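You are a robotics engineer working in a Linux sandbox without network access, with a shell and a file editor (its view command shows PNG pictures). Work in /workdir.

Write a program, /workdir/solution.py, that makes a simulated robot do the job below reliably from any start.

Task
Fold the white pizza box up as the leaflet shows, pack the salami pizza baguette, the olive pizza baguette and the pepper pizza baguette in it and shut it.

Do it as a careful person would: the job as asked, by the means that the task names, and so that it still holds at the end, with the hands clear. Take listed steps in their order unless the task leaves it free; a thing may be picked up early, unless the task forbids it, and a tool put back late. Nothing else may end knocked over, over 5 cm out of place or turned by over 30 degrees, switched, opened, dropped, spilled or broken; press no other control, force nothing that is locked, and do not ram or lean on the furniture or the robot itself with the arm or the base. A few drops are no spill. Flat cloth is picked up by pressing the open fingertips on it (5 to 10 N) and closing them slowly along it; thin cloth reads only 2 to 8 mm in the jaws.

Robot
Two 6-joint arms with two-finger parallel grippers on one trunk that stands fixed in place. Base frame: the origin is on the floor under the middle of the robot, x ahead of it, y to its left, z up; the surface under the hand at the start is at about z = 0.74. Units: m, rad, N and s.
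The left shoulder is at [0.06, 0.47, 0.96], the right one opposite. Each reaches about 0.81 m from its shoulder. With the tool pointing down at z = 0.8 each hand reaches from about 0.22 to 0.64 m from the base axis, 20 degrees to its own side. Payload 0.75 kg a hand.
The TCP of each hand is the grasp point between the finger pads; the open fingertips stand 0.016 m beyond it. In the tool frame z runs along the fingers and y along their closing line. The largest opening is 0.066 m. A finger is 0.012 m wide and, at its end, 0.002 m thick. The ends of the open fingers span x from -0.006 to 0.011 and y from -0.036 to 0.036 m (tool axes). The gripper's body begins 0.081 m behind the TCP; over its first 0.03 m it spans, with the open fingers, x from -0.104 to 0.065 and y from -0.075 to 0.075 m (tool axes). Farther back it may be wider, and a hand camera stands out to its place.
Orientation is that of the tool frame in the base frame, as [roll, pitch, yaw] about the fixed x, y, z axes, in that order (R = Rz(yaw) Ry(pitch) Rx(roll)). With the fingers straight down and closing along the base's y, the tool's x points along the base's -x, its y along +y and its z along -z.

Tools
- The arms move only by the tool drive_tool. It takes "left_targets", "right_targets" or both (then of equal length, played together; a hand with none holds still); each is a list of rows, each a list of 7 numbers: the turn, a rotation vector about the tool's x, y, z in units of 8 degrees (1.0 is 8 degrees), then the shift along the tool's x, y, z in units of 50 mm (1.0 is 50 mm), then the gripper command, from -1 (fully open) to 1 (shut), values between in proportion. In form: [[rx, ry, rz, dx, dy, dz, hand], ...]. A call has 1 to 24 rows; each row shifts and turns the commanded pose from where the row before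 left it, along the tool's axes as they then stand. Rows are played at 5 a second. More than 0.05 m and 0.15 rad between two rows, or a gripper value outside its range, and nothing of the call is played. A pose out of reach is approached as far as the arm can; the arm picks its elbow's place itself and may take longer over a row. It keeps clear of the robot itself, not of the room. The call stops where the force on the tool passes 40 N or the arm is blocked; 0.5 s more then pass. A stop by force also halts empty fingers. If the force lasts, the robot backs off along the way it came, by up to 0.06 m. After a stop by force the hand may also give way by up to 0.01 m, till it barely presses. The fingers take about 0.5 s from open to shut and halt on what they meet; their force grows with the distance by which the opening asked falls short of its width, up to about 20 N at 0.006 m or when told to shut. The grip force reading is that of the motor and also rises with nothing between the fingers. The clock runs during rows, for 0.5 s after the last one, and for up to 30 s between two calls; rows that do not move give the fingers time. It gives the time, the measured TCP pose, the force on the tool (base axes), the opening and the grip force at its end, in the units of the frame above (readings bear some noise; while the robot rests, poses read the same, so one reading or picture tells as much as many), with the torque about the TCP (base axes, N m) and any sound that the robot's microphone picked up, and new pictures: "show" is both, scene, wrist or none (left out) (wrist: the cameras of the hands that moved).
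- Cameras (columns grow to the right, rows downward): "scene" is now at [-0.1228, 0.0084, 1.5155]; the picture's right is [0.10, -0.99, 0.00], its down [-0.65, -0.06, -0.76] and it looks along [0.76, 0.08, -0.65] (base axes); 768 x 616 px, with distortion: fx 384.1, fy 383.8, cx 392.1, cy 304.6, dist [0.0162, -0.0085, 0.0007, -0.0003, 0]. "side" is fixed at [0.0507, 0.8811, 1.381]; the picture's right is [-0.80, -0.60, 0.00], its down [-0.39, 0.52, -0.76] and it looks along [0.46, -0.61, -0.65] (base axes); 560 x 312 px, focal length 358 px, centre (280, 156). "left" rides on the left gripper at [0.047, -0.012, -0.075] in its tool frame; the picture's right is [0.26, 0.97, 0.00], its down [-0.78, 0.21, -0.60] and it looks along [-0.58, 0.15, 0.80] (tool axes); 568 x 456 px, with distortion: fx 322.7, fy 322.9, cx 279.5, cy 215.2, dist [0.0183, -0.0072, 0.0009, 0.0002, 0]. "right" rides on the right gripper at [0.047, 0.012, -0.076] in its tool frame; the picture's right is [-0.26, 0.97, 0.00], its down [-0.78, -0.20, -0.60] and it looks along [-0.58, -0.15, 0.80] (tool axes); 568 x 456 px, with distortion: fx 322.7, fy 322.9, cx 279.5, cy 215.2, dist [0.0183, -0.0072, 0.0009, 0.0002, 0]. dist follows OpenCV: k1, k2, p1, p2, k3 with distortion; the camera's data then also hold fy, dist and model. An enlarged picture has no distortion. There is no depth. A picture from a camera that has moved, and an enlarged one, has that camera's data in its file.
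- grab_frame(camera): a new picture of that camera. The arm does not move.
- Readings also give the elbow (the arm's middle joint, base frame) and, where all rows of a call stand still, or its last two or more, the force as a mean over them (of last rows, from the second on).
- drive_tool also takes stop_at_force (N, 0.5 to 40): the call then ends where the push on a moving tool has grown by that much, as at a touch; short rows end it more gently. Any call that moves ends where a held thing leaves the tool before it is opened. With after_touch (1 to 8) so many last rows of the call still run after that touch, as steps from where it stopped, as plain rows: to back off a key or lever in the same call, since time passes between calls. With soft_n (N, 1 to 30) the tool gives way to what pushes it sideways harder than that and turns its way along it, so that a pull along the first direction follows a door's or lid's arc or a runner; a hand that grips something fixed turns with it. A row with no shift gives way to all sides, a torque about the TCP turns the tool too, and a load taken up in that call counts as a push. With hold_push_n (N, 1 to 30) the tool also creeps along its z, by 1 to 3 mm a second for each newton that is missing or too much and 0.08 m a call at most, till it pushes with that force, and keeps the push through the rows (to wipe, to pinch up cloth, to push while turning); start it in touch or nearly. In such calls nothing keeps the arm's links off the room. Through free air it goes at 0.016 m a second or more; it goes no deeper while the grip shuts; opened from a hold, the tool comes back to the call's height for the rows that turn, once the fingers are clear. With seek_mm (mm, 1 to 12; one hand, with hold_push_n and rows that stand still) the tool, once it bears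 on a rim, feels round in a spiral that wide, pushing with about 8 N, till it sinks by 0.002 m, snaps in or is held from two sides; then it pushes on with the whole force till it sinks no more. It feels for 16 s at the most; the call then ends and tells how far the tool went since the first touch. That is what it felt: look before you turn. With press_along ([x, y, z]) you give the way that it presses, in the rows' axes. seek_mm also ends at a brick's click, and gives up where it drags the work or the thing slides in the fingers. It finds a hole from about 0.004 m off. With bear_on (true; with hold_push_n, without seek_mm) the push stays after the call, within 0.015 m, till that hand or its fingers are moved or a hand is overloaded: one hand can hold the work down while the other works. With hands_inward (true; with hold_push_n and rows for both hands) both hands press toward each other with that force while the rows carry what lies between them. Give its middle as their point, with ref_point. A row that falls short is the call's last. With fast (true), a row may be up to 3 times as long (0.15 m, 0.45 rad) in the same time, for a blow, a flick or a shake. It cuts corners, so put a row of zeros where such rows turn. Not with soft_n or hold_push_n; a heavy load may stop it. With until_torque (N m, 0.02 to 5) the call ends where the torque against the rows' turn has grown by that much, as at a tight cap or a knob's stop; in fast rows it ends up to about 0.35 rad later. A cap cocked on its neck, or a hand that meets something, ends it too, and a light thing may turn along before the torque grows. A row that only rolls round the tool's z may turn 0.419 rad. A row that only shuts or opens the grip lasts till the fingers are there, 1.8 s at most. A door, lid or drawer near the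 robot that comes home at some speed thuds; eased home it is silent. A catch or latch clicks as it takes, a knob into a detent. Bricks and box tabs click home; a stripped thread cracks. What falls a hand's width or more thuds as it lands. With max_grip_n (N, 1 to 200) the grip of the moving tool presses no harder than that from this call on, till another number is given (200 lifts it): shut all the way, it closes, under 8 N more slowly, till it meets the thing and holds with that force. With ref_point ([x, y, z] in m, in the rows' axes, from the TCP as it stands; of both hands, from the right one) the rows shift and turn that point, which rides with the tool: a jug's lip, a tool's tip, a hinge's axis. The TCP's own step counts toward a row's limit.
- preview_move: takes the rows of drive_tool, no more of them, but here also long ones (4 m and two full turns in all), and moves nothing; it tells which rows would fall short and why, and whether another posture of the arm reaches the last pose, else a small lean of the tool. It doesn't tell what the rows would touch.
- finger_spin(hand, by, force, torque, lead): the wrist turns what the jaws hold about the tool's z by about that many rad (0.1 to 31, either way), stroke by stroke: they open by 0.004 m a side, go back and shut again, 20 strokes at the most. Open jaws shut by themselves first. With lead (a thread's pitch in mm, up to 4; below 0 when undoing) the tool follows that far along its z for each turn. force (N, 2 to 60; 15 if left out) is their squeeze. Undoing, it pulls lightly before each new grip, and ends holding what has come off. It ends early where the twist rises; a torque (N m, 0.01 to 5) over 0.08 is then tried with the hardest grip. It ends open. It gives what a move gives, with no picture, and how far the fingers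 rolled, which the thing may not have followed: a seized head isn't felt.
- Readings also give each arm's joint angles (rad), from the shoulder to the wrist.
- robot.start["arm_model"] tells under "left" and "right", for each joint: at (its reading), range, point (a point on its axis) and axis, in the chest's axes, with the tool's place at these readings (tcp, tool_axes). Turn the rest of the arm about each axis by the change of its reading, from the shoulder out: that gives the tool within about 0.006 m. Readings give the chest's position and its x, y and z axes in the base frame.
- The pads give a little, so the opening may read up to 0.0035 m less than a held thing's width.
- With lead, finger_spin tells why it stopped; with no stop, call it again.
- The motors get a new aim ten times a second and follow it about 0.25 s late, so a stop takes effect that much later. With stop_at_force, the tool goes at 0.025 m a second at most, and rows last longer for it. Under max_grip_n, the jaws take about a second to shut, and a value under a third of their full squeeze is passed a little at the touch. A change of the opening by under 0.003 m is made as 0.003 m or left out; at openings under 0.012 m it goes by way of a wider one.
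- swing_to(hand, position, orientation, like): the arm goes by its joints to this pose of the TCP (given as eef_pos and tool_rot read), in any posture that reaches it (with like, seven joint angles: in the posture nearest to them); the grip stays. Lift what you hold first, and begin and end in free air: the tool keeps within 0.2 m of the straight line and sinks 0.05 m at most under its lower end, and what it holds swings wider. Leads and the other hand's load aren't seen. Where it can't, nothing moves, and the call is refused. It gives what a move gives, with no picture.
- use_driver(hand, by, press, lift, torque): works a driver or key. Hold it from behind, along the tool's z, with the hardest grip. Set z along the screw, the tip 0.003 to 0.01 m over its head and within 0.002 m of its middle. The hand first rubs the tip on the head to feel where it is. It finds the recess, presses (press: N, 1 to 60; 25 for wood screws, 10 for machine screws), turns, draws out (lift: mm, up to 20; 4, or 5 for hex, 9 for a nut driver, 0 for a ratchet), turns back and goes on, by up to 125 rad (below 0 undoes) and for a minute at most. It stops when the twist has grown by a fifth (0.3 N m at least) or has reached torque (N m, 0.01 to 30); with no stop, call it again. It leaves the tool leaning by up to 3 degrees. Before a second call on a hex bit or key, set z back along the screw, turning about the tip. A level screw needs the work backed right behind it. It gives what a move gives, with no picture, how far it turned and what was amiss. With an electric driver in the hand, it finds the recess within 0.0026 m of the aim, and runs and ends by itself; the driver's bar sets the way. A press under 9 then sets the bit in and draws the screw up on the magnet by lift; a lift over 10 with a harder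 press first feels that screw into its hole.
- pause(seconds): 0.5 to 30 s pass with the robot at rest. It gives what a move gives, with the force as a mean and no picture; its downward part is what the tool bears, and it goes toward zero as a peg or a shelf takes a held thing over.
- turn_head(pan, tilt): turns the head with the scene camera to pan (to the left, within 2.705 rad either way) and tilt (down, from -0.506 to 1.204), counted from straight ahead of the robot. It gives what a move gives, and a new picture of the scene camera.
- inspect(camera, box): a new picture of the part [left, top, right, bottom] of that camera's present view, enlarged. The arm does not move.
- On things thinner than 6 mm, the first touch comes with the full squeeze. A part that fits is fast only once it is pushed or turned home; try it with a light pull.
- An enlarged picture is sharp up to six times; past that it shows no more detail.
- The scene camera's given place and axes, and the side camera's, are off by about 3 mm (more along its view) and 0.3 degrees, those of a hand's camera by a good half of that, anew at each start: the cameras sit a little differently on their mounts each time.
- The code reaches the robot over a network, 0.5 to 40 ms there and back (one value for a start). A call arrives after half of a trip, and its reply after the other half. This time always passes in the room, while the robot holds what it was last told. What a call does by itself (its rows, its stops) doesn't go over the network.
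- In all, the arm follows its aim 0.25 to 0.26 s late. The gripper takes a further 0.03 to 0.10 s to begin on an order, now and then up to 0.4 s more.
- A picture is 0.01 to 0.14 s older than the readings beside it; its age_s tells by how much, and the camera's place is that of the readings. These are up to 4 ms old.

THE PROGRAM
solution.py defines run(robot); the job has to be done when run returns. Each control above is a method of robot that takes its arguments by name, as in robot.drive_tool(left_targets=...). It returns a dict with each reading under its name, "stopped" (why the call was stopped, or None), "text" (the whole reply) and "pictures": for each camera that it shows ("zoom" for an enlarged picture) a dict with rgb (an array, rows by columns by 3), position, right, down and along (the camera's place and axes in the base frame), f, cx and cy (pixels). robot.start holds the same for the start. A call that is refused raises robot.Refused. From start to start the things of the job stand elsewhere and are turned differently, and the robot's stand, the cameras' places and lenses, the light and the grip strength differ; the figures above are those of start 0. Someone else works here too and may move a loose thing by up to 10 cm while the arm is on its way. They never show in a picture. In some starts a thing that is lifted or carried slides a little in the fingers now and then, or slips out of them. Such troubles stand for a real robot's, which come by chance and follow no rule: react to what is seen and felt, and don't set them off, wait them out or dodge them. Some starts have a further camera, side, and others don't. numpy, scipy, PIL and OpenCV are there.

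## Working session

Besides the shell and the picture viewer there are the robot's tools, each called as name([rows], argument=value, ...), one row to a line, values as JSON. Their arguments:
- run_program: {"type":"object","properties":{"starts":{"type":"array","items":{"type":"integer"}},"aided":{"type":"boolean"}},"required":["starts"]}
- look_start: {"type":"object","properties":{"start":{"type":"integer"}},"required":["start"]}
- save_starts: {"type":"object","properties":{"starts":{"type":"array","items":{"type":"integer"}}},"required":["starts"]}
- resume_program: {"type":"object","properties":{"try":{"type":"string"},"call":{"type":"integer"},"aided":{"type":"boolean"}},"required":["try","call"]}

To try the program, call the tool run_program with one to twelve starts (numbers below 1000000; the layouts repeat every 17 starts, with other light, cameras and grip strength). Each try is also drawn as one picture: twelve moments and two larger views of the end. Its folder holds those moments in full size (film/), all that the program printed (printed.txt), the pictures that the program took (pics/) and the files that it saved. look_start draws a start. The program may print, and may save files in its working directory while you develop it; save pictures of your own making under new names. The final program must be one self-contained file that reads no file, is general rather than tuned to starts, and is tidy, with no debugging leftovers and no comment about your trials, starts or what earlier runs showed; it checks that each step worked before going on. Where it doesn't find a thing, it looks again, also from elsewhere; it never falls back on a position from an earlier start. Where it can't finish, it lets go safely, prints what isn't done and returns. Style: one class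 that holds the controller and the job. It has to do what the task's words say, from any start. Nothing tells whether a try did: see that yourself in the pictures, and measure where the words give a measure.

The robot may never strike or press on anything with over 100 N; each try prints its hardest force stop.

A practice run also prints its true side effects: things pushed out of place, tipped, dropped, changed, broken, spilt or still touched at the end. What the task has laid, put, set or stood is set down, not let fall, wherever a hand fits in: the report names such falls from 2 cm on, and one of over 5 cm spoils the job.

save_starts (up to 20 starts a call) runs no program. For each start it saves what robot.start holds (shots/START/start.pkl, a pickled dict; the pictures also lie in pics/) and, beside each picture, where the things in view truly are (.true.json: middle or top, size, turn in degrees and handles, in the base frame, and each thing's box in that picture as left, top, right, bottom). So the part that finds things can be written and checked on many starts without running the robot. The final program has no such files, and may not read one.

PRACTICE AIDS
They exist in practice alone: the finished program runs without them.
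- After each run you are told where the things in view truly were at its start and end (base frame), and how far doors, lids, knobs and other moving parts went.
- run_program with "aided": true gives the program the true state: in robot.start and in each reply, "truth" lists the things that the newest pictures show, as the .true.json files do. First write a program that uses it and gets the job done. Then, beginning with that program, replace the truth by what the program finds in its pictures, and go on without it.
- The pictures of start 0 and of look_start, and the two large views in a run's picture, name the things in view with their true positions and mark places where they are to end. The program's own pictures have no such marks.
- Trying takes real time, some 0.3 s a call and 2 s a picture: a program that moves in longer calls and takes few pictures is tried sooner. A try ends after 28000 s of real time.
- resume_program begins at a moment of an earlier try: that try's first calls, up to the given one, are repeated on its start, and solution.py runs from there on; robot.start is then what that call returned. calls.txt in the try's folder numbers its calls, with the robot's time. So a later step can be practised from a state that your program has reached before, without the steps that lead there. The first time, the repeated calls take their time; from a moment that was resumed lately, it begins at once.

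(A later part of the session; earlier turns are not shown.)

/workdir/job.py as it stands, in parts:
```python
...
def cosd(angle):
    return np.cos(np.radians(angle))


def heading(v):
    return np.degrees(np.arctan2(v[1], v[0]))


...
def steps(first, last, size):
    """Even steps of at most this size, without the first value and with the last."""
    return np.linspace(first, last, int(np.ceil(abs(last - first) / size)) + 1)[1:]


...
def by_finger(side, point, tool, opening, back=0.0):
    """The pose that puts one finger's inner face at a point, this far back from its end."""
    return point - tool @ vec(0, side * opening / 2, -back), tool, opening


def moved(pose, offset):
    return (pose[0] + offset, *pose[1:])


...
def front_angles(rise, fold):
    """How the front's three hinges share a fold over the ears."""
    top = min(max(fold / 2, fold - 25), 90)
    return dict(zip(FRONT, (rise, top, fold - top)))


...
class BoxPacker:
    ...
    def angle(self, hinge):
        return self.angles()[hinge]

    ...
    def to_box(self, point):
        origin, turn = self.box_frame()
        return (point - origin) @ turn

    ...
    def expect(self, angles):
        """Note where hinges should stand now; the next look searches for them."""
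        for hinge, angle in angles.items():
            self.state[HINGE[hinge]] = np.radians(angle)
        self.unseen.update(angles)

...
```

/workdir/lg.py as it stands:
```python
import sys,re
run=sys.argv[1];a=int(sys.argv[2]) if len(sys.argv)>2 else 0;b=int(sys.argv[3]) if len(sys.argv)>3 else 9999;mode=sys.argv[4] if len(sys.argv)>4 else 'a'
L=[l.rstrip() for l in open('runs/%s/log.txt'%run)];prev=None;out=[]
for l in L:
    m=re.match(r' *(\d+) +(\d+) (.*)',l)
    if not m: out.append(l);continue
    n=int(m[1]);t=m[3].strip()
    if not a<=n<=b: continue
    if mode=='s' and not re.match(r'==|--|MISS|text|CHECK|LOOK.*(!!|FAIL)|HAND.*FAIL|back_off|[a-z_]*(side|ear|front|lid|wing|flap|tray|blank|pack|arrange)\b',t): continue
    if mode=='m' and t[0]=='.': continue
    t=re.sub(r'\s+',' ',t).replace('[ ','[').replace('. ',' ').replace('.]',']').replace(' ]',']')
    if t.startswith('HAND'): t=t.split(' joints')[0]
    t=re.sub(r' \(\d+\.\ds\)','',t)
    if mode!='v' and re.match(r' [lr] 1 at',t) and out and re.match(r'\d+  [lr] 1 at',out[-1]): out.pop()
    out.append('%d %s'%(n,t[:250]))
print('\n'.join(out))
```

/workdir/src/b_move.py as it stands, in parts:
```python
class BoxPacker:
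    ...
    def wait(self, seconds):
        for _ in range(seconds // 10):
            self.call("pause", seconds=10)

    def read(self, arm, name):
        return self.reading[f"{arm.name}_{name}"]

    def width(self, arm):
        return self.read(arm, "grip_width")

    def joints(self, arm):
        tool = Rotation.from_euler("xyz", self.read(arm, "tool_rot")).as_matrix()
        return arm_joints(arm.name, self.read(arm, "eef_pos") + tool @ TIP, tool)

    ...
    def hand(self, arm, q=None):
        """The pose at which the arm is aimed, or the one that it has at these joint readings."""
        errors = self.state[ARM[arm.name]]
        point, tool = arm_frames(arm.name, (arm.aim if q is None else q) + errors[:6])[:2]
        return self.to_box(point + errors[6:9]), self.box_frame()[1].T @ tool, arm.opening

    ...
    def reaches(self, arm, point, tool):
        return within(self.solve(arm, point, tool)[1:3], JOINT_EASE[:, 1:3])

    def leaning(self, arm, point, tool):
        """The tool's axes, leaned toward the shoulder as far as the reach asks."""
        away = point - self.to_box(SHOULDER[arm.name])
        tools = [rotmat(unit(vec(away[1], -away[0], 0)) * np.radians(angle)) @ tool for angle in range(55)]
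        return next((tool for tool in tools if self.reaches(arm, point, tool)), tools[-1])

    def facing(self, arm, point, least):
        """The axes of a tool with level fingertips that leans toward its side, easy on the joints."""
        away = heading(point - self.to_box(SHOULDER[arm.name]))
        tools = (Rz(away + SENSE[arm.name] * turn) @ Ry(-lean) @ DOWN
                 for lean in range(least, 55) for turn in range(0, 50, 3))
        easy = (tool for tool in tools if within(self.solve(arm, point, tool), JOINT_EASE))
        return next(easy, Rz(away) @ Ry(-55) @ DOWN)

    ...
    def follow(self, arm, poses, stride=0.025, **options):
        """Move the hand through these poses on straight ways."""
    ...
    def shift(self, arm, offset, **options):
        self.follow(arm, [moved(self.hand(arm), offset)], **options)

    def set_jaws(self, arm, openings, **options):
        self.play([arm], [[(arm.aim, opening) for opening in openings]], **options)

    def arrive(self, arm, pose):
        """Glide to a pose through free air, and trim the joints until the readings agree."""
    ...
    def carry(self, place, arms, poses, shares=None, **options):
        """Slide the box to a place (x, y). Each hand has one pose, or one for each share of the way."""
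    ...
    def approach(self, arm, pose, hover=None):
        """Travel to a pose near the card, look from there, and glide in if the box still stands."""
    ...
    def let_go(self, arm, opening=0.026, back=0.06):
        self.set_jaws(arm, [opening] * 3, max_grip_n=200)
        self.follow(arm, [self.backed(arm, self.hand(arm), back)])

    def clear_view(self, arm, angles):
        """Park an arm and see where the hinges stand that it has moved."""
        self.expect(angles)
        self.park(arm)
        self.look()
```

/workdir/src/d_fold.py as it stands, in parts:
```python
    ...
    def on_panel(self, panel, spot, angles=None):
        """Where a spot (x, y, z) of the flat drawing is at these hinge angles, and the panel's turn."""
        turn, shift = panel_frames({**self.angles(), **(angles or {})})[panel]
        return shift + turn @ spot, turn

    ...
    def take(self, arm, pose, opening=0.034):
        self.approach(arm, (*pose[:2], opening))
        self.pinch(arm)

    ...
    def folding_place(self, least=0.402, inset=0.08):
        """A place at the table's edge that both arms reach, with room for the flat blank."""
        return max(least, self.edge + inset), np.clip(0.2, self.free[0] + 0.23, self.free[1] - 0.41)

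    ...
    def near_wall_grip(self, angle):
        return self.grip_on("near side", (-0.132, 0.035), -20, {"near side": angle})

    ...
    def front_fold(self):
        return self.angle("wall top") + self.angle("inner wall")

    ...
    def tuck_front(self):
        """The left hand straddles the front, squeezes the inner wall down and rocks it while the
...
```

```bash
cd /workdir; cat ff.sh; cat > exp1.py <<'EOF'
import os
def pick(n):
    for k in range(n):
        try: os.mkdir('/workdir/pick_%d'%k);return k
        except FileExistsError: pass
    return 0
def raise_front(self):
    V=[dict(near=97,out=0.083,wait=0),dict(near=92,out=0.069,wait=0)];v=V[pick(len(V))];self.log('VARIANT',v);print(v)
    left, right = self.arms
    rise, fold = self.angle("front wall"), self.front_fold()
    def pushing(rise, fold, out=0.092, off=0.005):
        point = self.on_panel("inner wall", vec(-0.07, -0.1065 - out, -off), front_angles(rise, fold))[0]
        point[2] = max(point[2], 0.008)
        return point, self.facing(right, point, 38), 0.0
    y = self.folding_place()[1]
    place = self.folding_place(0.375 + np.clip(y - 0.1, 0, 0.027))[0], np.clip(0.19, y - 0.09, y)
    held = self.near_wall_grip(self.angle("near side") + 1)
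    self.take(left, held, 0.03)
    beside = moved(pushing(0, 0, 0.095), (0, -0.032, 0.008))
    self.approach(right, moved(beside, (0, 0, 0.018)), moved(beside, (0, 0, 0.06)))
    self.shift(left, (0.009, 0, 0.06), stride=0.01)
    self.follow(right, [beside, pushing(0, 0, 0.095)], stride=0.008)
    held = moved(self.near_wall_grip(v['near']), (0, 0, -0.002))
    self.follow(left, [held], stride=0.01)
    rises = steps(max(rise, 5), 90, 4)
    self.carry(place, self.arms, [held, [pushing(angle, fold) for angle in rises]], 1 - cosd(rises))
    CFG['film']=['raise_front','tuck_front']
    self.follow(right,[pushing(90,0,v['out'])])
    for a in range(0,120,24):
        self.follow(right, [pushing(90, angle, v['out']) for angle in steps(a, a+24, 8)])
    point = self.hand(right)[0]
    away = heading(point - self.to_box(SHOULDER["right"]))
    self.follow(right, [(point, self.leaning(right, point, Rz(away + turn) @ Ry(-lean) @ DOWN), 0.0)
                        for turn, lean in ((0, 25), (-30, 45))])
    self.wait(20);self.set_jaws(right,[0])
    self.let_go(left, 0.03, 0.07)
    squared = {f"{side} {part}": 90 for side in SIDES for part in ("side", "front ear")}
    self.expect({**front_angles(87, 115), **squared})
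    self.unseen -= set(FRONT[1:])
    self.clear_view(left, {})
    self.tuck_front();raise SystemExit
Dev.raise_front=raise_front
EOF
rm -rf pick_*; echo '{"until":5,"oracle":false,"misses":0,"film":[],"exp":"exp1.py"}' > dev.json
```

```text
#!/bin/bash
python3 lg.py $1 ${2:-0} ${3:-9999} a | grep -v "HAND" | sed 's/film true box//; s/NB[-0-9]* FB[-0-9]*//; s/NB [^ ]* FB [^ ]*//;s/NF[0-9]* FF[0-9]*//; s/max_grip_n//; s/ BW.*//' | awk '{ if ($2 ~ /^\[/) {$1="";printf " |%s", $0} else if ($2 ~ /^(grip|roll|open|>)/) {$1="";printf "\n%s:", $0;k=1} else {printf (k?" %s":"\n%s"), $0;k=0} }' | tr -s ' ' | cut -c1-${4:-170}; echo
```

resume_program(try="067_start50", call=262, aided=true)

```text
start 50: the program ran to its end; ended at 828 s after 90 calls; force stops 0; side effects: none; picture: runs/069_start50/film.png
truly, at the start (base frame, m): white pizza box middle [0.447, 0.169, 0.741], turned -2.0 degrees; salami pizza baguette middle [0.464, -0.155, 0.754], turned -95.0 degrees; white pizza box inside top [0.447, 0.171, 0.743], turned -2.0 degrees; olive pizza baguette middle [0.543, -0.168, 0.754], turned -97.0 degrees; pepper pizza baguette middle [0.622, -0.181, 0.754], turned -99.0 degrees; white pizza box left side middle [0.316, 0.172, 0.741], turned to 0.0 degrees (shut 90.0, open 0.0); white pizza box left front ear middle [0.312, 0.04, 0.741], turned to -0.0 degrees (shut 90.0, open 0.0); white pizza box left back ear middle [0.32, 0.303, 0.741], turned to 0.0 degrees (shut 90.0, open 0.0); white pizza box front wall middle [0.443, 0.038, 0.741], turned to -0.0 degrees (shut 90.0, open 0.0); white pizza box wall top middle [0.443, 0.01, 0.741], turned to -0.0 degrees (shut 90.0, open 0.0); white pizza box back wall middle [0.451, 0.3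, 0.741], turned to -0.0 degrees (shut 90.0, open 0.0); white pizza box inner wall middle [0.442, -0.018, 0.741], turned to 0.0 degrees (shut 90.0, open 0.0); white pizza box right side middle [0.578, 0.165, 0.741], turned to 0.0 degrees (shut 90.0, open 0.0); white pizza box right front ear middle [0.574, 0.033, 0.741], turned to -0.0 degrees (shut 90.0, open 0.0); white pizza box left lid wing middle [0.333, 0.433, 0.741], turned to 0.0 degrees (shut 90.0, open 0.0); baking tray middle [0.543, -0.168, 0.746], turned -97.0 degrees
truly, at the end (base frame, m): white pizza box middle [0.404, 0.19, 0.741], turned 2.0 degrees; salami pizza baguette middle [0.464, -0.155, 0.754], turned -95.0 degrees; white pizza box inside top [0.404, 0.192, 0.743], turned 2.0 degrees; olive pizza baguette middle [0.543, -0.168, 0.754], turned -97.0 degrees; pepper pizza baguette middle [0.622, -0.181, 0.754], turned -99.0 degrees; white pizza box lid flap middle [0.39, 0.569, 0.742], turned to 0.2 degrees (shut 90.0, open 0.0); white pizza box left lid wing middle [0.273, 0.446, 0.742], turned to 0.0 degrees (shut 90.0, open 0.0); blue t-shirt middle [0.49, -0.445, 0.779], its own corners (two of the hem, then the upper outer ends) [[0.409, -0.44, 0.746], [0.485, -0.422, 0.745], [0.506, -0.543, 0.745], [0.429, -0.372, 0.747]], the middle of its top edge [0.582, -0.498, 0.746], 17% lying open; white pizza box lid middle [0.395, 0.447, 0.742], turned to -1.0 degrees (shut 90.0, open 0.0); white tub middle [0.481, -0.455, 0.777], turned -90.0 degrees; green shorts middle [0.477, 0.817, 0.777], its own corners (two of the hem, then the upper outer ends) [[0.425, 0.826, 0.745], [0.43, 0.709, 0.745], [0.538, 0.694, 0.747], [0.565, 0.844, 0.747]], the middle of its top edge [0.493, 0.739, 0.745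], 18% lying open; red tub middle [0.476, 0.808, 0.777], turned -90.0 degrees; white pizza box right lid wing middle [0.516, 0.455, 0.742], turned to 0.9 degrees (shut 90.0, open 0.0); white pizza box left back ear middle [0.321, 0.293, 0.767], turned to 83.6 degrees (shut 90.0, open 0.0); white pizza box back wall middle [0.399, 0.321, 0.742], turned to 0.8 degrees (shut 90.0, open 0.0)
truly, parts that move: white pizza box left side turns from 90 (shut) to 0 (open) degrees: 0 at the start, 0 to 92.1 on the way, 88.8 at the end; white pizza box left front ear turns from 90 (shut) to 0 (open) degrees: -0 at the start, -0 to 94 on the way, 89.6 at the end; white pizza box left back ear turns from 90 (shut) to 0 (open) degrees: 0 at the start, 0 to 83.7 on the way, 83.6 at the end; white pizza box front wall turns from 90 (shut) to 0 (open) degrees: -0 at the start, -0.6 to 90.8 on the way, 89.5 at the end; white pizza box wall top turns from 90 (shut) to 0 (open) degrees: -0 at the start, -0.1 to 94.1 on the way, 80.3 at the end; white pizza box back wall turns from 90 (shut) to 0 (open) degrees: -0 at the start, -0.1 to 1.5 on the way, 0.8 at the end; white pizza box inner wall turns from 90 (shut) to 0 (open) degrees: 0 at the start, 0 to 109.9 on the way, 98.7 at the end; white pizza box right side turns from 90 (shut) to 0 (open) degrees: 0 at the start, 0 to 89.5 on the way, 88.8 at the end
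{'near': 97, 'out': 0.083, 'wait': 0}
dev stop at call 352
```

resume_program(try="067_start50", call=262, aided=true)

```text
start 50: the program ran to its end; ended at 744 s after 31 calls; force stops 1, the hardest at 40 N; side effects: pizza carton inner is still touched; pizza carton left side is still touched; picture: runs/070_start50/film.png
truly, at the start (base frame, m): white pizza box middle [0.447, 0.169, 0.741], turned -2.0 degrees; salami pizza baguette middle [0.464, -0.155, 0.754], turned -95.0 degrees; white pizza box inside top [0.447, 0.171, 0.743], turned -2.0 degrees; olive pizza baguette middle [0.543, -0.168, 0.754], turned -97.0 degrees; pepper pizza baguette middle [0.622, -0.181, 0.754], turned -99.0 degrees; white pizza box left side middle [0.316, 0.172, 0.741], turned to 0.0 degrees (shut 90.0, open 0.0); white pizza box left front ear middle [0.312, 0.04, 0.741], turned to -0.0 degrees (shut 90.0, open 0.0); white pizza box left back ear middle [0.32, 0.303, 0.741], turned to 0.0 degrees (shut 90.0, open 0.0); white pizza box front wall middle [0.443, 0.038, 0.741], turned to -0.0 degrees (shut 90.0, open 0.0); white pizza box wall top middle [0.443, 0.01, 0.741], turned to -0.0 degrees (shut 90.0, open 0.0); white pizza box back wall middle [0.451, 0.3, 0.741], turned to -0.0 degrees (shut 90.0, open 0.0); white pizza box inner wall middle [0.442, -0.018, 0.741], turned to 0.0 degrees (shut 90.0, open 0.0); white pizza box right side middle [0.578, 0.165, 0.741], turned to 0.0 degrees (shut 90.0, open 0.0); white pizza box right front ear middle [0.574, 0.033, 0.741], turned to -0.0 degrees (shut 90.0, open 0.0); white pizza box left lid wing middle [0.333, 0.433, 0.741], turned to 0.0 degrees (shut 90.0, open 0.0); baking tray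 middle [0.543, -0.168, 0.746], turned -97.0 degrees
truly, at the end (base frame, m): white pizza box middle [0.408, 0.199, 0.741], turned 3.0 degrees; salami pizza baguette middle [0.464, -0.155, 0.754], turned -95.0 degrees; white pizza box inside top [0.408, 0.201, 0.743], turned 3.0 degrees; olive pizza baguette middle [0.543, -0.168, 0.754], turned -97.0 degrees; pepper pizza baguette middle [0.622, -0.181, 0.754], turned -99.0 degrees; white pizza box left side middle [0.303, 0.193, 0.766], turned to 91.5 degrees (shut 90.0, open 0.0); white pizza box left front ear middle [0.333, 0.107, 0.765], turned to 122.0 degrees (shut 90.0, open 0.0); white pizza box left back ear middle [0.324, 0.301, 0.765], turned to 83.6 degrees (shut 90.0, open 0.0); white pizza box inner wall middle [0.413, 0.117, 0.811], turned to 5.7 degrees (shut 90.0, open 0.0); white pizza box wall top middle [0.414, 0.097, 0.793], turned to 42.3 degrees (shut 90.0, open 0.0); white pizza box front wall middle [0.415, 0.093, 0.766], turned to 91.6 degrees (shut 90.0, open 0.0); white pizza box back wall middle [0.4, 0.33, 0.742], turned to 0.8 degrees (shut 90.0, open 0.0); white pizza box right back ear middle [0.486, 0.31, 0.77], turned to 83.8 degrees (shut 90.0, open 0.0); white pizza box right side middle [0.519, 0.206, 0.766], turned to 79.7 degrees (shut 90.0, open 0.0); white pizza box left lid wing middle [0.272, 0.452, 0.742], turned to 0.0 degrees (shut 90.0, open 0.0); white pizza box lid middle [0.393, 0.456, 0.742], turned to -0.9 degrees (shut 90.0, open 0.0)
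truly, parts that move: white pizza box left side turns from 90 (shut) to 0 (open) degrees: 0 at the start, 0 to 91.5 on the way, 91.5 at the end; white pizza box left front ear turns from 90 (shut) to 0 (open) degrees: -0 at the start, -0 to 131 on the way, 122 at the end; white pizza box left back ear turns from 90 (shut) to 0 (open) degrees: 0 at the start, 0 to 83.7 on the way, 83.6 at the end; white pizza box front wall turns from 90 (shut) to 0 (open) degrees: -0 at the start, -0.1 to 91.9 on the way, 91.6 at the end; white pizza box wall top turns from 90 (shut) to 0 (open) degrees: -0 at the start, -0.1 to 42.6 on the way, 42.3 at the end; white pizza box back wall turns from 90 (shut) to 0 (open) degrees: -0 at the start, -0 to 1.5 on the way, 0.8 at the end; white pizza box inner wall turns from 90 (shut) to 0 (open) degrees: 0 at the start, 0 to 9.7 on the way, 5.7 at the end; white pizza box right side turns from 90 (shut) to 0 (open) degrees: 0 at the start, 0 to 80.2 on the way, 79.7 at the end
{'near': 92, 'out': 0.069, 'wait': 0}
Trying to lock the front wall: the arm was stopped: stopped in row 3 (right hand): the force on the tool passed its limit at 40 N (the readings are from after the stop); the commanded pose is now the measured one.
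dev stop at call 293
```

```bash
cd /workdir; ls runs | tail -3; ls -d pick_*
```

```text
068_start50
069_start50
070_start50
pick_0
pick_1
```

```bash
cd /workdir; cat > fg.sh <<'EOF'
#!/bin/bash
python3 lg.py $1 ${2:-0} ${3:-9999} a | grep -v "HAND" | sed 's/film true box//; s/NB[-0-9]* FB[-0-9]*//; s/NB [^ ]* FB [^ ]*//; s/max_grip_n//; s/ BW.*//' | awk '{ if ($2 ~ /^\[/) {$1="";$2="";$3="";$4="";printf " |%s", $0} else {printf "\n%s", $0} }' | tr -s ' ' | cut -c1-${4:-150}; echo
EOF
chmod +x fg.sh; ./fg.sh 069_start50 280; echo; ./fg.sh 070_start50 280
```

```text
280 l 7 at [-102.1 32.9 85.8] off [-1 -1.9 -0.8] 0.8° w 1.9/0 F [-1 -1 -8]
281 r 8 at [-67.9 -205.6 5.6] off [2.1 -4.1 -2.4] 1.0° w 0.0/0 F [-7 -17 11]
282 l 7 at [-101.2 31.6 27.4] off [2.2 -3.4 2.6] 0.9° w 2.4/0 F [-8 5 7]
282 carry [402 190]
283 l 22 at [-102.7 11.2 25.9] off [3.1 -1.1 1.1] 0.7° w 2.4/0 F [-4 7 6]
283 r 22 at [-74.3 -137.3 90.3] off [0.4 -2.4 -3.2] 0.7° w 0.0/0 F [-5 -13 2]
284 r 3 at [-70.7 -113.6 81.2] off [-0.7 -2.1 -3.3] 0.5° w 0.0/0 F [-7 -11 2] | NS92 FS80 NF92 FF89 FW87.1 WT6.3 IW5.3
286 r 3 at [-67.4 -103.6 80.7] off [2.6 -4.9 -3.4] 0.7° w 0.0/0 F [-5 -14 3] | NS92 FS80 NF94 FF92 FW90.7 WT11.5 IW8.9
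288 r 3 at [-66.8 -92.6 75.8] off [3.2 -5.6 -2.9] 1.0° w 0.0/0 F [-5 -17 6] | NS92 FS80 NF94 FF94 FW90.8 WT28.6 IW12.2
290 r 3 at [-65.1 -82.1 70.3] off [4.9 -4.7 1.8] 0.7° w 0.0/0 F [-7 -22 10] | NS92 FS80 NF94 FF98 FW90.8 WT46.9 IW15.2
292 r 3 at [-64.1 -72.7 62.6] off [5.9 -0 7.5] 0.9° w 0.0/0 F [-6 -15 9] | NS92 FS85 NF94 FF98 FW90.7 WT65.6 IW18.6
294 r 3 at [-70 -67.7 53.9] off [0 6.1 12.3] 1.5° w 0.0/0 F [-6 -9 9] | NS92 FS86 NF93 FF97 FW90.3 WT67.3 IW33.8
296 r 11 at [-71.9 -69.1 51.2] off [-1.9 4.7 9.6] 1.2° w 0.0/0 F [1 2 7] | NS92 FS87 NF93 FF96 FW90.0 WT69.3 IW36.2
300 r 1 at [-73.4 -72.5 44.1] off [-3.4 1.4 2.5] 0.4° w 0.0/0 F [0 -1 6] | NS92 FS88 NF93 FF92 FW87.9 WT78.1 IW39.8
301 let_go left 0.03 0.07
302 l 3 at [-100.3 30.4 25.6] off [3 -4.6 0.8] 0.7° w 30.5/30 F [-2 2 -1] | NS92 FS88 NF93 FF91 FW87.7 WT78.3 IW39.9
304 l 3 at [-95.5 55.2 90.2] off [-0.2 -3.7 0.1] 0.9° w 30.5/30 F [-0 0 -5] | NS92 FS88 NF93 FF91 FW87.6 WT78.5 IW39.9
306 l 21 at [-87.9 415.3 313.2] off [-0 -1.6 2.8] 0.1° w 30.5/30 F [0 0 -6]
307 LOOK ok 0.93 box [407 188] 1.6 err [1.4 -2.3] -0.2 |NS 90/89 FS 87/88 NF 90/91 FF 90/89 FW 85/86 WT 87/81 IW 24/40!!
307 approach left [45 -89 70] [45 -89 105]
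308 l 24 at [42.9 -89.7 107] off [-2.1 -0.6 1.8] 0.1° w 58.1/60 F [-9 8 1]
309 LOOK ok 0.92 box [407 188] 1.6 err [1.4 -1.8] -0.3 |NS 90/89 FS 87/88 NF 90/91 FF 91/89 FW 85/86 WT 87/81 IW 24/39!!
311 l 1 at [43.3 -90.7 106.7] off [-1.7 -1.5 1.5] 0.1° w 58.1/60 F [-8 8 1] | NS89 FS88 NF91 FF89 FW86.4 WT81.4 IW39.2
313 l 4 at [41.5 -90 70.6] off [-3.5 -0.9 0.3] 0.5° w 58.1/60 F [3 -2 3] | NS89 FS88 NF91 FF89 FW86.4 WT81.5 IW39.2
315 l 1 at [41.4 -89.1 67.6] off [-3.6 0.1 -2.6] 0.4° w 58.1/60 F [-9 8 1] | NS89 FS88 NF91 FF89 FW86.4 WT81.5 IW39.1
317 l 1 at [45.2 -89.2 70] off [0.2 -0 -0.3] 0.2° w 58.1/60 F [-10 9 -0] | NS89 FS88 NF91 FF89 FW86.4 WT81.5 IW39.1
319 l 7 at [44.3 -87.4 33.9] off [-0.7 -0.3 -1] 0.3° w 51.1/50 F [-10 8 4] | NS89 FS88 NF90 FF89 FW86.4 WT81.7 IW39.0
321 r 3 at [-85.9 -125.2 80.4] off [-0.9 -0.2 -4.6] 0.5° w 5.8/6 F [2 12 -5] | NS88 FS88 NF89 FF89 FW86.6 WT83.6 IW36.2
323 l 4 at [45.4 -93 24.4] off [0.4 -2.4 3.3] 0.5° w 42.7/43 F [-9 8 6] | NS90 FS90 NF90 FF90 FW87.9 WT94.1 IW40.2
325 l 18 at [45.5 -104.5 18.1] off [0.5 -2 0.1] 0.3° w 8.4/0 F [1 -1 -5] | NS88 FS88 NF90 FF90 FW90.3 WT70.3 IW109.8
327 r 4 at [-67 -103.9 62.2] off [-0.5 -1.7 -3] 0.6° w 5.8/6 F [-5 -12 3] | NS88 FS88 NF90 FF90 FW90.2 WT70.3 IW109.8
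329 r 1 at [-65.5 -103.3 64.5] off [1 -1.1 -0.8] 0.4° w 5.8/6 F [0 -1 -3] | NS88 FS88 NF90 FF90 FW90.2 WT70.3 IW109.9
331 r 1 at [-65.6 -102.1 64.5] off [0.8 0.1 -0.7] 0.1° w 5.8/6 F [3 11 -4] | NS88 FS88 NF90 FF90 FW90.2 WT70.3 IW109.9
333 r 6 at [-61.7 -94.9 59.9] off [4.8 7.4 22.7] 2.2° w 6.2/6 F [-8 -17 20] | NS88 FS88 NF90 FF90 FW90.5 WT71.3 IW108.8
335 text: None ['heard: click, click']
335 l 5 at [51.1 -99.6 15.2] off [6.1 4.2 3] 0.7° w 10.3/0 F [14 -9 -1] | NS89 FS89 NF90 FF90 FW90.5 WT79.9 IW100.5
337 l 5 at [51.1 -97.9 14.7] off [6.1 4.9 1.4] 0.5° w 8.6/0 F [-10 14 4] | NS89 FS89 NF90 FF90 FW90.0 WT80.0 IW100.5
339 r 5 at [-65 -103.2 92.1] off [1.4 -1 -5.1] 0.6° w 5.8/6 F [1 1 -5] | NS89 FS89 NF90 FF90 FW89.6 WT80.8 IW99.6
342 r 47 at [-121 -787.5 306.7] off [-1.9 1.6 -3.2] 0.7° w 30.2/30 F [-5 4 -4]
342 let_go left 0.04 0.07
343 l 3 at [45.9 -104.4 13.7] off [0.9 -1.5 0.4] 0.4° w 40.6/40 F [-1 0 3] | NS89 FS89 NF90 FF90 FW89.5 WT80.3 IW98.7
345 l 3 at [44.9 -108.3 84.1] off [-0.1 -1.8 1] 0.4° w 40.6/40 F [-1 1 -5] | NS89 FS89 NF90 FF90 FW89.5 WT80.3 IW98.7
348 l 27 at [-82.2 420.4 312.3] off [-0.7 -1 1.8] 0.2° w 40.6/40 F [6 3 3]
352 LOOK ok 0.75 box [406 189] 1.8 err [2.2 -1.5] -0.2 |NS 89/? FS 88/? NF 90/? FF 95/? FW 87/? WT 86/? IW 90/?



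280 r 8 at [-67.9 -204.7 5.6] off [2.1 -3.2 -2.4] 0.6° w 0.0/0 F [-7 -14 6]
281 l 7 at [-102.7 31.7 27.7] off [2.9 -3.3 2.7] 0.9° w 1.9/0 F [-7 5 8]
281 carry [402 190]
282 l 22 at [-104.5 10.7 26.6] off [4.2 -1.6 1.6] 0.9° w 1.9/0 F [-4 8 7]
282 r 22 at [-75.5 -137.4 88] off [0 -2.4 -5.5] 0.8° w 0.0/0 F [-5 -14 2]
283 r 4 at [-69.9 -113.2 65.8] off [0.1 -1.7 -4.7] 0.6° w 0.0/0 F [-7 -12 2] | NS91 FS80 NF92 FF90 FW90.4 WT4.6 IW3.4
285 r 3 at [-66.2 -109.7 65.9] off [3.8 -5.4 -5.4] 0.8° w 0.0/0 F [-6 -19 6] | NS91 FS80 NF108 FF95 FW91.3 WT10.7 IW6.0
287 r 3 at [-64.3 -102.9 65.5] off [5.7 -5.4 -3.9] 0.7° w 0.0/0 F [-7 -21 7] | NS91 FS79 NF117 FF97 FW91.6 WT25.7 IW9.7
289 r 3 at [-62.7 -97.5 62.2] off [7.3 -6.7 -2] 0.6° w 0.0/0 F [-8 -27 12] | NS91 FS80 NF131 FF99 FW91.9 WT42.6 IW8.0
291 text: stopped in row 3 (right hand): the force on the tool passed its limit at 40 N (the readings are from after the stop); the commanded pose is 
291 r 3 at [-54.8 -93.5 63.4] off [0 0 0] 0.0° w 0.0/0 F [0 -1 3] | NS92 FS80 NF123 FF98 FW91.7 WT42.3 IW5.6
292 MISS the arm was stopped: stopped in row 3 (right hand): the force on the tool passed its limit at 40 N (the readings are from after the stop); th
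292 back_off | NS92 FS80 NF122 FF98 FW91.6 WT42.3 IW5.7
```

```bash
cd /workdir; cat > exp1.py <<'EOF'
import os
def pick(n):
    for k in range(n):
        try: os.mkdir('/workdir/pick_%d'%k);return k
        except FileExistsError: pass
    return 0
V=[dict(near=90,wait=0,w136=30,rocks=(-10,)*4),dict(near=90,wait=0,w136=0,rocks=(-10,-16,-22,-22,-22))];v=V[pick(len(V))]
def raise_front(self):
    self.log('VARIANT',v);print(v)
    left, right = self.arms
    rise, fold = self.angle("front wall"), self.front_fold()
    def pushing(rise, fold, out=0.092, off=0.005):
        point = self.on_panel("inner wall", vec(-0.07, -0.1065 - out, -off), front_angles(rise, fold))[0]
        point[2] = max(point[2], 0.008)
        return point, self.facing(right, point, 38), 0.0
    y = self.folding_place()[1]
    place = self.folding_place(0.375 + np.clip(y - 0.1, 0, 0.027))[0], np.clip(0.19, y - 0.09, y)
    held = self.near_wall_grip(self.angle("near side") + 1)
    self.take(left, held, 0.03)
    beside = moved(pushing(0, 0, 0.095), (0, -0.032, 0.008))
    self.approach(right, moved(beside, (0, 0, 0.018)), moved(beside, (0, 0, 0.06)))
    self.shift(left, (0.009, 0, 0.06), stride=0.01)
    self.follow(right, [beside, pushing(0, 0, 0.095)], stride=0.008)
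    held = moved(self.near_wall_grip(v['near']), (0, 0, -0.002))
    self.follow(left, [held], stride=0.01)
    rises = steps(max(rise, 5), 90, 4)
    self.carry(place, self.arms, [held, [pushing(angle, fold) for angle in rises]], 1 - cosd(rises))
    CFG['film']=['raise_front']
    self.follow(right, [pushing(90, angle, 0.083) for angle in (fold, *steps(fold, 120, 8))])
    CFG['film']=[]
    point = self.hand(right)[0]
    away = heading(point - self.to_box(SHOULDER["right"]))
    self.follow(right, [(point, self.leaning(right, point, Rz(away + turn) @ Ry(-lean) @ DOWN), 0.0)
                        for turn, lean in ((0, 25), (-30, 45))])
    self.wait(v['wait'])
    self.let_go(left, 0.03, 0.07)
    squared = {f"{side} {part}": 90 for side in SIDES for part in ("side", "front ear")}
    self.expect({**front_angles(87, 115), **squared})
    self.unseen -= set(FRONT[1:])
    self.clear_view(left, {})
    self.tuck_front();raise SystemExit
def tuck_front(self):
    (left, right), x = self.arms, 0.045
    pitch = next((pitch for pitch in range(0, 30, 3)
                  if self.reaches(left, vec(x, -0.108, 0.01), Rx(3) @ Ry(-pitch) @ DOWN)), 30)
    def pose(fold, lift=0.0, gap=0.004):
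        point = self.on_panel("inner wall", vec(x, -0.2036, -0.0025), front_angles(90, fold))[0]
        return by_finger(1, point + (0, 0, lift), Rx(-3) @ Ry(-pitch) @ DOWN, point[1] + 0.108 + gap)
    self.approach(left, pose(105, 0.025, 0.011), pose(105, 0.06, 0.011))
    self.follow(left, [pose(105, 0, 0.011)] + [pose(fold) for fold in (110, 114, 118)], stride=0.008)
    slant = self.hand(right)[1]
    CFG['film']=['tuck_front']
    self.follow(right, [(vec(-0.085, -0.125, 0.085), slant, 0.006)])
    self.heard = ""
    self.follow(left, [pose(fold, -0.003) for fold in steps(118, 136, 5)], may_stop=True)
    self.wait(v['w136'])
    self.follow(left, [pose(fold, -0.004, 0.002) for fold in steps(136, 146, 5)], may_stop=True)
    self.follow(left, [pose(fold, -0.004, 0.002) for fold in (*steps(146, 160, 5), 160, 160)], may_stop=True)
    self.follow(left, [(*pose(fold, 0, 0)[:2], 0.0) for fold in (165, 170, 175, 180, 180, 180)], may_stop=True)
    self.follow(left, [(*pose(180, lift, 0)[:2], 0.0) for lift in (0.002, 0.004, 0.006, 0.008, 0.008)], may_stop=True)
    top = vec(-0.07, self.hand(left, self.joints(left))[0][1], 0.061) - 0.006 * slant[:, 0]
    CFG['film']=[]
    self.arrive(right, (top, slant, 0.006))
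    CFG['film']=['tuck_front']
    self.shift(right, (0, 0, -0.028), stride=0.005, may_stop=True)
    for roll in sum(((r,3) for r in v['rocks']),()):
        tool = Rx(roll) @ Ry(-pitch) @ DOWN
        point = by_finger(-1, vec(x, -0.108, 0.013), tool, self.width(left))[0]
        self.follow(left, [(point, tool, 0.0)] * 3, stride=0.002, may_stop=True)
        if roll > 0 and self.heard.count("click") >= 2:
            break
        if roll<-20: self.wait(10)
Dev.raise_front=raise_front;Dev.tuck_front=tuck_front
EOF
rm -rf pick_*
```

```text
(no output)
```

resume_program(try="067_start50", call=262, aided=true)

```text
start 50: the program ran to its end; ended at 828 s after 77 calls; force stops 0; side effects: pizza carton front is still touched; pizza carton inner is still touched; picture: runs/071_start50/film.png
truly, at the start (base frame, m): white pizza box middle [0.447, 0.169, 0.741], turned -2.0 degrees; salami pizza baguette middle [0.464, -0.155, 0.754], turned -95.0 degrees; white pizza box inside top [0.447, 0.171, 0.743], turned -2.0 degrees; olive pizza baguette middle [0.543, -0.168, 0.754], turned -97.0 degrees; pepper pizza baguette middle [0.622, -0.181, 0.754], turned -99.0 degrees; white pizza box left side middle [0.316, 0.172, 0.741], turned to 0.0 degrees (shut 90.0, open 0.0); white pizza box left front ear middle [0.312, 0.04, 0.741], turned to -0.0 degrees (shut 90.0, open 0.0); white pizza box left back ear middle [0.32, 0.303, 0.741], turned to 0.0 degrees (shut 90.0, open 0.0); white pizza box front wall middle [0.443, 0.038, 0.741], turned to -0.0 degrees (shut 90.0, open 0.0); white pizza box wall top middle [0.443, 0.01, 0.741], turned to -0.0 degrees (shut 90.0, open 0.0); white pizza box back wall middle [0.451, 0.3, 0.741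], turned to -0.0 degrees (shut 90.0, open 0.0); white pizza box inner wall middle [0.442, -0.018, 0.741], turned to 0.0 degrees (shut 90.0, open 0.0); white pizza box right side middle [0.578, 0.165, 0.741], turned to 0.0 degrees (shut 90.0, open 0.0); white pizza box right front ear middle [0.574, 0.033, 0.741], turned to -0.0 degrees (shut 90.0, open 0.0); white pizza box left lid wing middle [0.333, 0.433, 0.741], turned to 0.0 degrees (shut 90.0, open 0.0); baking tray middle [0.543, -0.168, 0.746], turned -97.0 degrees
truly, at the end (base frame, m): white pizza box middle [0.42, 0.201, 0.75], turned -5.0 degrees; salami pizza baguette middle [0.464, -0.155, 0.754], turned -95.0 degrees; white pizza box inside top [0.42, 0.202, 0.752], turned -5.0 degrees; olive pizza baguette middle [0.543, -0.168, 0.754], turned -97.0 degrees; pepper pizza baguette middle [0.622, -0.181, 0.754], turned -99.0 degrees; white pizza box left front ear middle [0.334, 0.104, 0.775], turned to 89.9 degrees (shut 90.0, open 0.0); white pizza box front wall middle [0.411, 0.094, 0.77], turned to 90.5 degrees (shut 90.0, open 0.0); white pizza box inner wall middle [0.412, 0.1, 0.774], turned to 119.7 degrees (shut 90.0, open 0.0); white pizza box wall top middle [0.412, 0.096, 0.797], turned to 59.8 degrees (shut 90.0, open 0.0); white pizza box right side middle [0.527, 0.191, 0.77], turned to 88.0 degrees (shut 90.0, open 0.0); white pizza box left side middle [0.314, 0.209, 0.779], turned to 88.0 degrees (shut 90.0, open 0.0); white pizza box right back ear middle [0.509, 0.299, 0.777], turned to 83.8 degrees (shut 90.0, open 0.0); white pizza box left back ear middle [0.35, 0.312, 0.783], turned to 83.6 degrees (shut 90.0, open 0.0); white pizza box back wall middle [0.431, 0.331,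 0.755], turned to -0.4 degrees (shut 90.0, open 0.0); baking tray middle [0.543, -0.168, 0.746], turned -97.0 degrees; white pizza box lid middle [0.442, 0.457, 0.757], turned to -1.6 degrees (shut 90.0, open 0.0)
truly, parts that move: white pizza box left side turns from 90 (shut) to 0 (open) degrees: 0 at the start, 0 to 89.3 on the way, 88 at the end; white pizza box left front ear turns from 90 (shut) to 0 (open) degrees: -0 at the start, -0 to 112.5 on the way, 89.9 at the end; white pizza box left back ear turns from 90 (shut) to 0 (open) degrees: 0 at the start, 0 to 83.7 on the way, 83.6 at the end; white pizza box front wall turns from 90 (shut) to 0 (open) degrees: -0 at the start, -1.4 to 91.4 on the way, 90.5 at the end; white pizza box wall top turns from 90 (shut) to 0 (open) degrees: -0 at the start, -0.5 to 60.4 on the way, 59.8 at the end; white pizza box back wall turns from 90 (shut) to 0 (open) degrees: -0 at the start, -0.4 to 1.9 on the way, -0.4 at the end; white pizza box inner wall turns from 90 (shut) to 0 (open) degrees: 0 at the start, -0.4 to 121.8 on the way, 119.7 at the end; white pizza box right side turns from 90 (shut) to 0 (open) degrees: 0 at the start, 0 to 88 on the way, 88 at the end
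{'near': 90, 'wait': 0, 'w136': 30, 'rocks': (-10, -10, -10, -10)}
dev stop at call 339
```

resume_program(try="067_start50", call=262, aided=true)

```text
start 50: the program ran to its end; ended at 833 s after 80 calls; force stops 0; side effects: pizza carton front is still touched; pizza carton inner is still touched; picture: runs/072_start50/film.png
truly, at the start (base frame, m): white pizza box middle [0.447, 0.169, 0.741], turned -2.0 degrees; salami pizza baguette middle [0.464, -0.155, 0.754], turned -95.0 degrees; white pizza box inside top [0.447, 0.171, 0.743], turned -2.0 degrees; olive pizza baguette middle [0.543, -0.168, 0.754], turned -97.0 degrees; pepper pizza baguette middle [0.622, -0.181, 0.754], turned -99.0 degrees; white pizza box left side middle [0.316, 0.172, 0.741], turned to 0.0 degrees (shut 90.0, open 0.0); white pizza box left front ear middle [0.312, 0.04, 0.741], turned to -0.0 degrees (shut 90.0, open 0.0); white pizza box left back ear middle [0.32, 0.303, 0.741], turned to 0.0 degrees (shut 90.0, open 0.0); white pizza box front wall middle [0.443, 0.038, 0.741], turned to -0.0 degrees (shut 90.0, open 0.0); white pizza box wall top middle [0.443, 0.01, 0.741], turned to -0.0 degrees (shut 90.0, open 0.0); white pizza box back wall middle [0.451, 0.3, 0.741], turned to -0.0 degrees (shut 90.0, open 0.0); white pizza box inner wall middle [0.442, -0.018, 0.741], turned to 0.0 degrees (shut 90.0, open 0.0); white pizza box right side middle [0.578, 0.165, 0.741], turned to 0.0 degrees (shut 90.0, open 0.0); white pizza box right front ear middle [0.574, 0.033, 0.741], turned to -0.0 degrees (shut 90.0, open 0.0); white pizza box left lid wing middle [0.333, 0.433, 0.741], turned to 0.0 degrees (shut 90.0, open 0.0); baking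 tray middle [0.543, -0.168, 0.746], turned -97.0 degrees
truly, at the end (base frame, m): white pizza box middle [0.414, 0.209, 0.75], turned -3.0 degrees; salami pizza baguette middle [0.464, -0.155, 0.754], turned -95.0 degrees; white pizza box inside top [0.414, 0.211, 0.752], turned -3.0 degrees; olive pizza baguette middle [0.543, -0.168, 0.754], turned -97.0 degrees; pepper pizza baguette middle [0.622, -0.181, 0.754], turned -99.0 degrees; white pizza box left front ear middle [0.332, 0.11, 0.777], turned to 89.9 degrees (shut 90.0, open 0.0); white pizza box front wall middle [0.41, 0.102, 0.772], turned to 90.5 degrees (shut 90.0, open 0.0); white pizza box inner wall middle [0.41, 0.108, 0.776], turned to 120.6 degrees (shut 90.0, open 0.0); white pizza box wall top middle [0.411, 0.105, 0.798], turned to 58.8 degrees (shut 90.0, open 0.0); white pizza box right side middle [0.522, 0.203, 0.769], turned to 87.9 degrees (shut 90.0, open 0.0); white pizza box left side middle [0.308, 0.214, 0.78], turned to 87.9 degrees (shut 90.0, open 0.0); white pizza box right back ear middle [0.501, 0.311, 0.774], turned to 83.8 degrees (shut 90.0, open 0.0); white pizza box left back ear middle [0.341, 0.319, 0.783], turned to 83.6 degrees (shut 90.0, open 0.0); white pizza box back wall middle [0.421, 0.34, 0.754], turned to -0.2 degrees (shut 90.0, open 0.0); baking tray middle [0.543, -0.168, 0.746], turned -97.0 degrees; white pizza box lid middle [0.427, 0.466, 0.754], turned to -1.5 degrees (shut 90.0, open 0.0)
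truly, parts that move: white pizza box left side turns from 90 (shut) to 0 (open) degrees: 0 at the start, 0 to 89.5 on the way, 87.9 at the end; white pizza box left front ear turns from 90 (shut) to 0 (open) degrees: -0 at the start, -0 to 115.3 on the way, 89.9 at the end; white pizza box left back ear turns from 90 (shut) to 0 (open) degrees: 0 at the start, 0 to 83.7 on the way, 83.6 at the end; white pizza box front wall turns from 90 (shut) to 0 (open) degrees: -0 at the start, -0 to 91.5 on the way, 90.5 at the end; white pizza box wall top turns from 90 (shut) to 0 (open) degrees: -0 at the start, -0.1 to 60.9 on the way, 58.8 at the end; white pizza box back wall turns from 90 (shut) to 0 (open) degrees: -0 at the start, -0.5 to 2.9 on the way, -0.2 at the end; white pizza box inner wall turns from 90 (shut) to 0 (open) degrees: 0 at the start, 0 to 120.7 on the way, 120.6 at the end; white pizza box right side turns from 90 (shut) to 0 (open) degrees: 0 at the start, 0 to 88 on the way, 87.9 at the end
{'near': 90, 'wait': 0, 'w136': 0, 'rocks': (-10, -16, -22, -22, -22)}
dev stop at call 342
```

```bash
cd /workdir; ./fg.sh 071_start50 283 | grep '|\|heard'; echo; ./fg.sh 072_start50 283 | grep '|\|heard'
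```

```text
284 r 19 at [-64.3 -68.4 59.4] off [5.7 5.4 17.8] 2.1° w 0.0/0 F [-5 -10 12] | NS89 FS82 NF112 FF98 FW91.3 WT43.4 IW51.0
290 LOOK ok 0.88 box [406 188] 0.9 err [2.1 -2] -0.2 |NS 84/83 FS 83/83 NF 90/89 FF 90/89 FW 85/87 WT 90/43!! IW 25/76!!
292 LOOK ok 0.92 box [406 188] 0.9 err [2 -2.2] -0.2 |NS 84/84 FS 83/84 NF 90/89 FF 90/89 FW 85/87 WT 90/43!! IW 25/79!!
300 r 3 at [-86.5 -126.1 80.8] off [-1.5 -1.1 -4.2] 0.7° w 5.8/6 F [3 12 -6] | NS84 FS84 NF89 FF89 FW86.6 WT36.4 IW84.2
302 l 0 at [45.8 -93.1 20.9] off [0 0 0] 0.0° w 38.4/43 F [-7 6 -0] | NS85 FS85 NF90 FF90 FW89.1 WT28.2 IW111.1
303 l 4 at [45.8 -93.1 20.9] off [0 0 0] 0.0° w 38.4/43 F [-7 6 -0] | NS85 FS85 NF90 FF90 FW89.1 WT28.3 IW111.1
308 l 0 at [45.4 -93.4 14.8] off [0 0 0] 0.0° w 35.3/35 F [-4 4 -0] | NS86 FS86 NF90 FF90 FW89.1 WT33.4 IW111.8
309 l 2 at [45.4 -93.4 14.8] off [0 0 0] 0.0° w 35.3/35 F [-4 4 -0] | NS86 FS86 NF90 FF90 FW89.1 WT33.4 IW111.8
311 l 0 at [45.7 -98.9 11.2] off [0 0 0] 0.0° w 27.1/27 F [6 -5 2] | NS87 FS87 NF90 FF90 FW89.6 WT39.8 IW117.0
312 l 5 at [45.7 -98.9 11.2] off [0 0 0] 0.0° w 27.1/27 F [6 -5 2] | NS87 FS87 NF90 FF90 FW89.6 WT39.8 IW117.0
314 l 6 at [46 -100.9 10.7] off [1 1.6 0.7] 0.3° w 8.4/0 F [-10 10 7] | NS88 FS88 NF90 FF90 FW90.6 WT57.5 IW121.8
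316 l 5 at [45.6 -103 16.2] off [0.6 -0.5 -1.7] 0.3° w 8.2/0 F [5 -4 -6] | NS88 FS88 NF90 FF90 FW90.6 WT58.2 IW121.1
322 r 6 at [-61.5 -94.6 54.4] off [5 6 17.1] 2.0° w 4.8/6 F [-8 -18 18] | NS88 FS88 NF90 FF90 FW90.5 WT59.2 IW120.2
324 l 5 at [49.9 -93.4 11.2] off [4.9 10.4 -1.1] 2.8° w 10.1/0 F [14 -5 0] | NS88 FS88 NF90 FF90 FW90.5 WT60.2 IW119.3
326 l 5 at [50.6 -92.6 10.2] off [5.6 10.4 -3.1] 1.5° w 8.9/0 F [-11 18 5] | NS88 FS88 NF90 FF90 FW90.5 WT59.5 IW120.0
328 l 5 at [48.5 -96.2 13.1] off [3.5 7.4 0.8] 2.6° w 10.1/0 F [12 -5 2] | NS88 FS88 NF90 FF90 FW90.5 WT60.4 IW119.1
330 l 5 at [49.7 -95.5 10.8] off [4.7 7.4 -2.5] 1.8° w 8.9/0 F [-9 15 3] | NS88 FS88 NF90 FF90 FW90.5 WT59.7 IW119.8
332 l 5 at [48.3 -97.2 13.6] off [3.3 6.5 1.3] 2.8° w 10.1/0 F [12 -7 2] | NS88 FS88 NF90 FF90 FW90.5 WT60.3 IW119.2
334 l 5 at [49.5 -96.4 11.1] off [4.5 6.5 -2.2] 1.7° w 8.9/0 F [-11 15 5] | NS88 FS88 NF90 FF90 FW90.5 WT59.7 IW119.8
336 l 5 at [48.4 -97.9 14.4] off [3.4 5.7 2.2] 2.6° w 9.8/0 F [12 -6 2] | NS88 FS88 NF90 FF90 FW90.5 WT60.4 IW119.1
338 l 5 at [49 -96.5 11.1] off [4 6.6 -2.2] 1.7° w 8.9/0 F [-9 15 3] | NS88 FS88 NF90 FF90 FW90.5 WT59.8 IW119.7

286 r 19 at [-61 -70.7 60.9] off [9 3.1 19.3] 2.2° w 0.0/0 F [-6 -15 16] | NS89 FS82 NF115 FF98 FW91.5 WT42.9 IW49.5
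292 LOOK ok 0.89 box [406 194] 2.2 err [1.3 -2.6] -0.2 |NS 87/86 FS 83/85 NF 90/92 FF 90/89 FW 85/86 WT 90/53!! IW 25/69!!
294 LOOK ok 0.94 box [406 193] 2.2 err [1.3 -2.2] -0.2 |NS 87/86 FS 84/85 NF 90/91 FF 91/89 FW 85/87 WT 90/53!! IW 25/73!!
301 r 3 at [-84.6 -126.9 80.7] off [0.4 -1.9 -4.3] 0.5° w 5.8/6 F [3 12 -5] | NS84 FS84 NF89 FF89 FW86.4 WT48.4 IW73.4
303 l 4 at [46.7 -95.3 28.3] off [1.7 -4.7 7.3] 1.1° w 42.7/43 F [-10 9 7] | NS85 FS85 NF89 FF89 FW87.8 WT45.8 IW88.8
305 l 0 at [47.2 -97.7 25.6] off [0 0 0] 0.0° w 36.7/35 F [-6 5 -0] | NS85 FS85 NF89 FF89 FW88.2 WT44.5 IW96.5
306 l 2 at [47.2 -97.7 25.6] off [0 0 0] 0.0° w 36.7/35 F [-6 5 -0] | NS85 FS85 NF89 FF89 FW88.2 WT44.5 IW96.5
308 l 5 at [47.9 -99.8 16.7] off [2.9 -3.2 7] 1.0° w 27.6/27 F [-6 5 8] | NS86 FS86 NF90 FF90 FW89.0 WT49.5 IW106.9
310 l 6 at [46.9 -102.8 15.6] off [1.9 -0.2 5.7] 0.7° w 8.4/0 F [-9 10 11] | NS88 FS88 NF90 FF90 FW90.5 WT58.7 IW120.7
312 l 5 at [46 -103 17.3] off [1 -0.5 -0.7] 0.5° w 8.2/0 F [5 -4 -4] | NS88 FS88 NF90 FF90 FW90.5 WT58.8 IW120.6
318 r 6 at [-64.3 -95.8 52.2] off [2.1 4.9 14.9] 1.6° w 4.6/6 F [-5 -18 18] | NS88 FS88 NF90 FF90 FW90.5 WT59.2 IW120.2
320 l 5 at [49.8 -96.4 14.9] off [4.8 7.5 2.7] 2.4° w 10.6/0 F [12 -6 2] | NS88 FS88 NF90 FF90 FW90.5 WT60.1 IW119.3
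322 l 5 at [50.2 -94.6 13.9] off [5.2 8.1 0.6] 1.5° w 8.9/0 F [-12 18 8] | NS88 FS88 NF90 FF90 FW90.5 WT59.6 IW119.9
324 l 6 at [50.1 -97.1 13.2] off [5.1 6.6 1.4] 3.0° w 14.6/0 F [6 -2 -2] | NS88 FS88 NF90 FF90 FW90.5 WT60.5 IW119.0
326 l 6 at [50.5 -94.2 11.6] off [5.5 6.5 -1.8] 1.5° w 8.6/0 F [-8 14 5] | NS88 FS88 NF90 FF90 FW90.5 WT59.7 IW119.8
328 l 7 at [48.8 -99.4 15.9] off [3.8 4.6 4.5] 3.0° w 18.7/0 F [10 -4 4] | NS88 FS88 NF90 FF90 FW90.5 WT60.9 IW118.7
331 l 7 at [48.1 -93.9 9.9] off [3.1 4.8 -3.6] 1.3° w 8.9/0 F [-10 13 2] | NS88 FS88 NF90 FF90 FW90.5 WT59.6 IW119.9
333 l 7 at [48.4 -99.6 16.1] off [3.4 4.3 4.8] 2.8° w 18.5/0 F [11 -3 3] | NS88 FS88 NF90 FF90 FW90.5 WT60.3 IW119.2
336 l 7 at [47.5 -93.6 8.8] off [2.5 5.2 -4.7] 1.6° w 8.9/0 F [-10 13 2] | NS88 FS88 NF90 FF90 FW90.5 WT59.3 IW120.2
338 l 7 at [47.7 -99.6 17] off [2.7 4.3 5.6] 2.6° w 18.2/0 F [8 -2 6] | NS88 FS88 NF90 FF90 FW90.6 WT59.3 IW120.1
341 l 7 at [46.8 -93.6 8.8] off [1.8 5.1 -4.7] 1.5° w 8.9/0 F [-10 13 1] | NS88 FS88 NF90 FF90 FW90.5 WT58.8 IW120.6
```

```bash
cd /workdir; python3 - <<'EOF'
s=open('exp1.py').read()
s=s.replace("V=[dict(near=90,wait=0,w136=30,rocks=(-10,)*4),dict(near=90,wait=0,w136=0,rocks=(-10,-16,-22,-22,-22))]","V=[dict(near=90,wait=0,w136=0,rocks=(-10,)*3,size=8),dict(near=99,wait=30,w136=20,rocks=(-10,)*4,size=4)]")
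s=s.replace("steps(fold, 120, 8)","steps(fold, 120, v['size'])")
s=s.replace("""    for roll in sum(""","""    if v['near']==90:
        for g in (8,5,3):
            self.log('grip',g);self.set_jaws(left,[0]*8,max_grip_n=g,may_stop=True)
        self.wait(20);self.set_jaws(left,[0]*2,may_stop=True)
        for w in (0.013,0.018,0):
            self.log('open',w);self.set_jaws(left,[w]*6,max_grip_n=5,may_stop=True)
    for roll in sum(""")
open('exp1.py','w').write(s)
EOF
rm -rf pick_*
```

```text
(no output)
```

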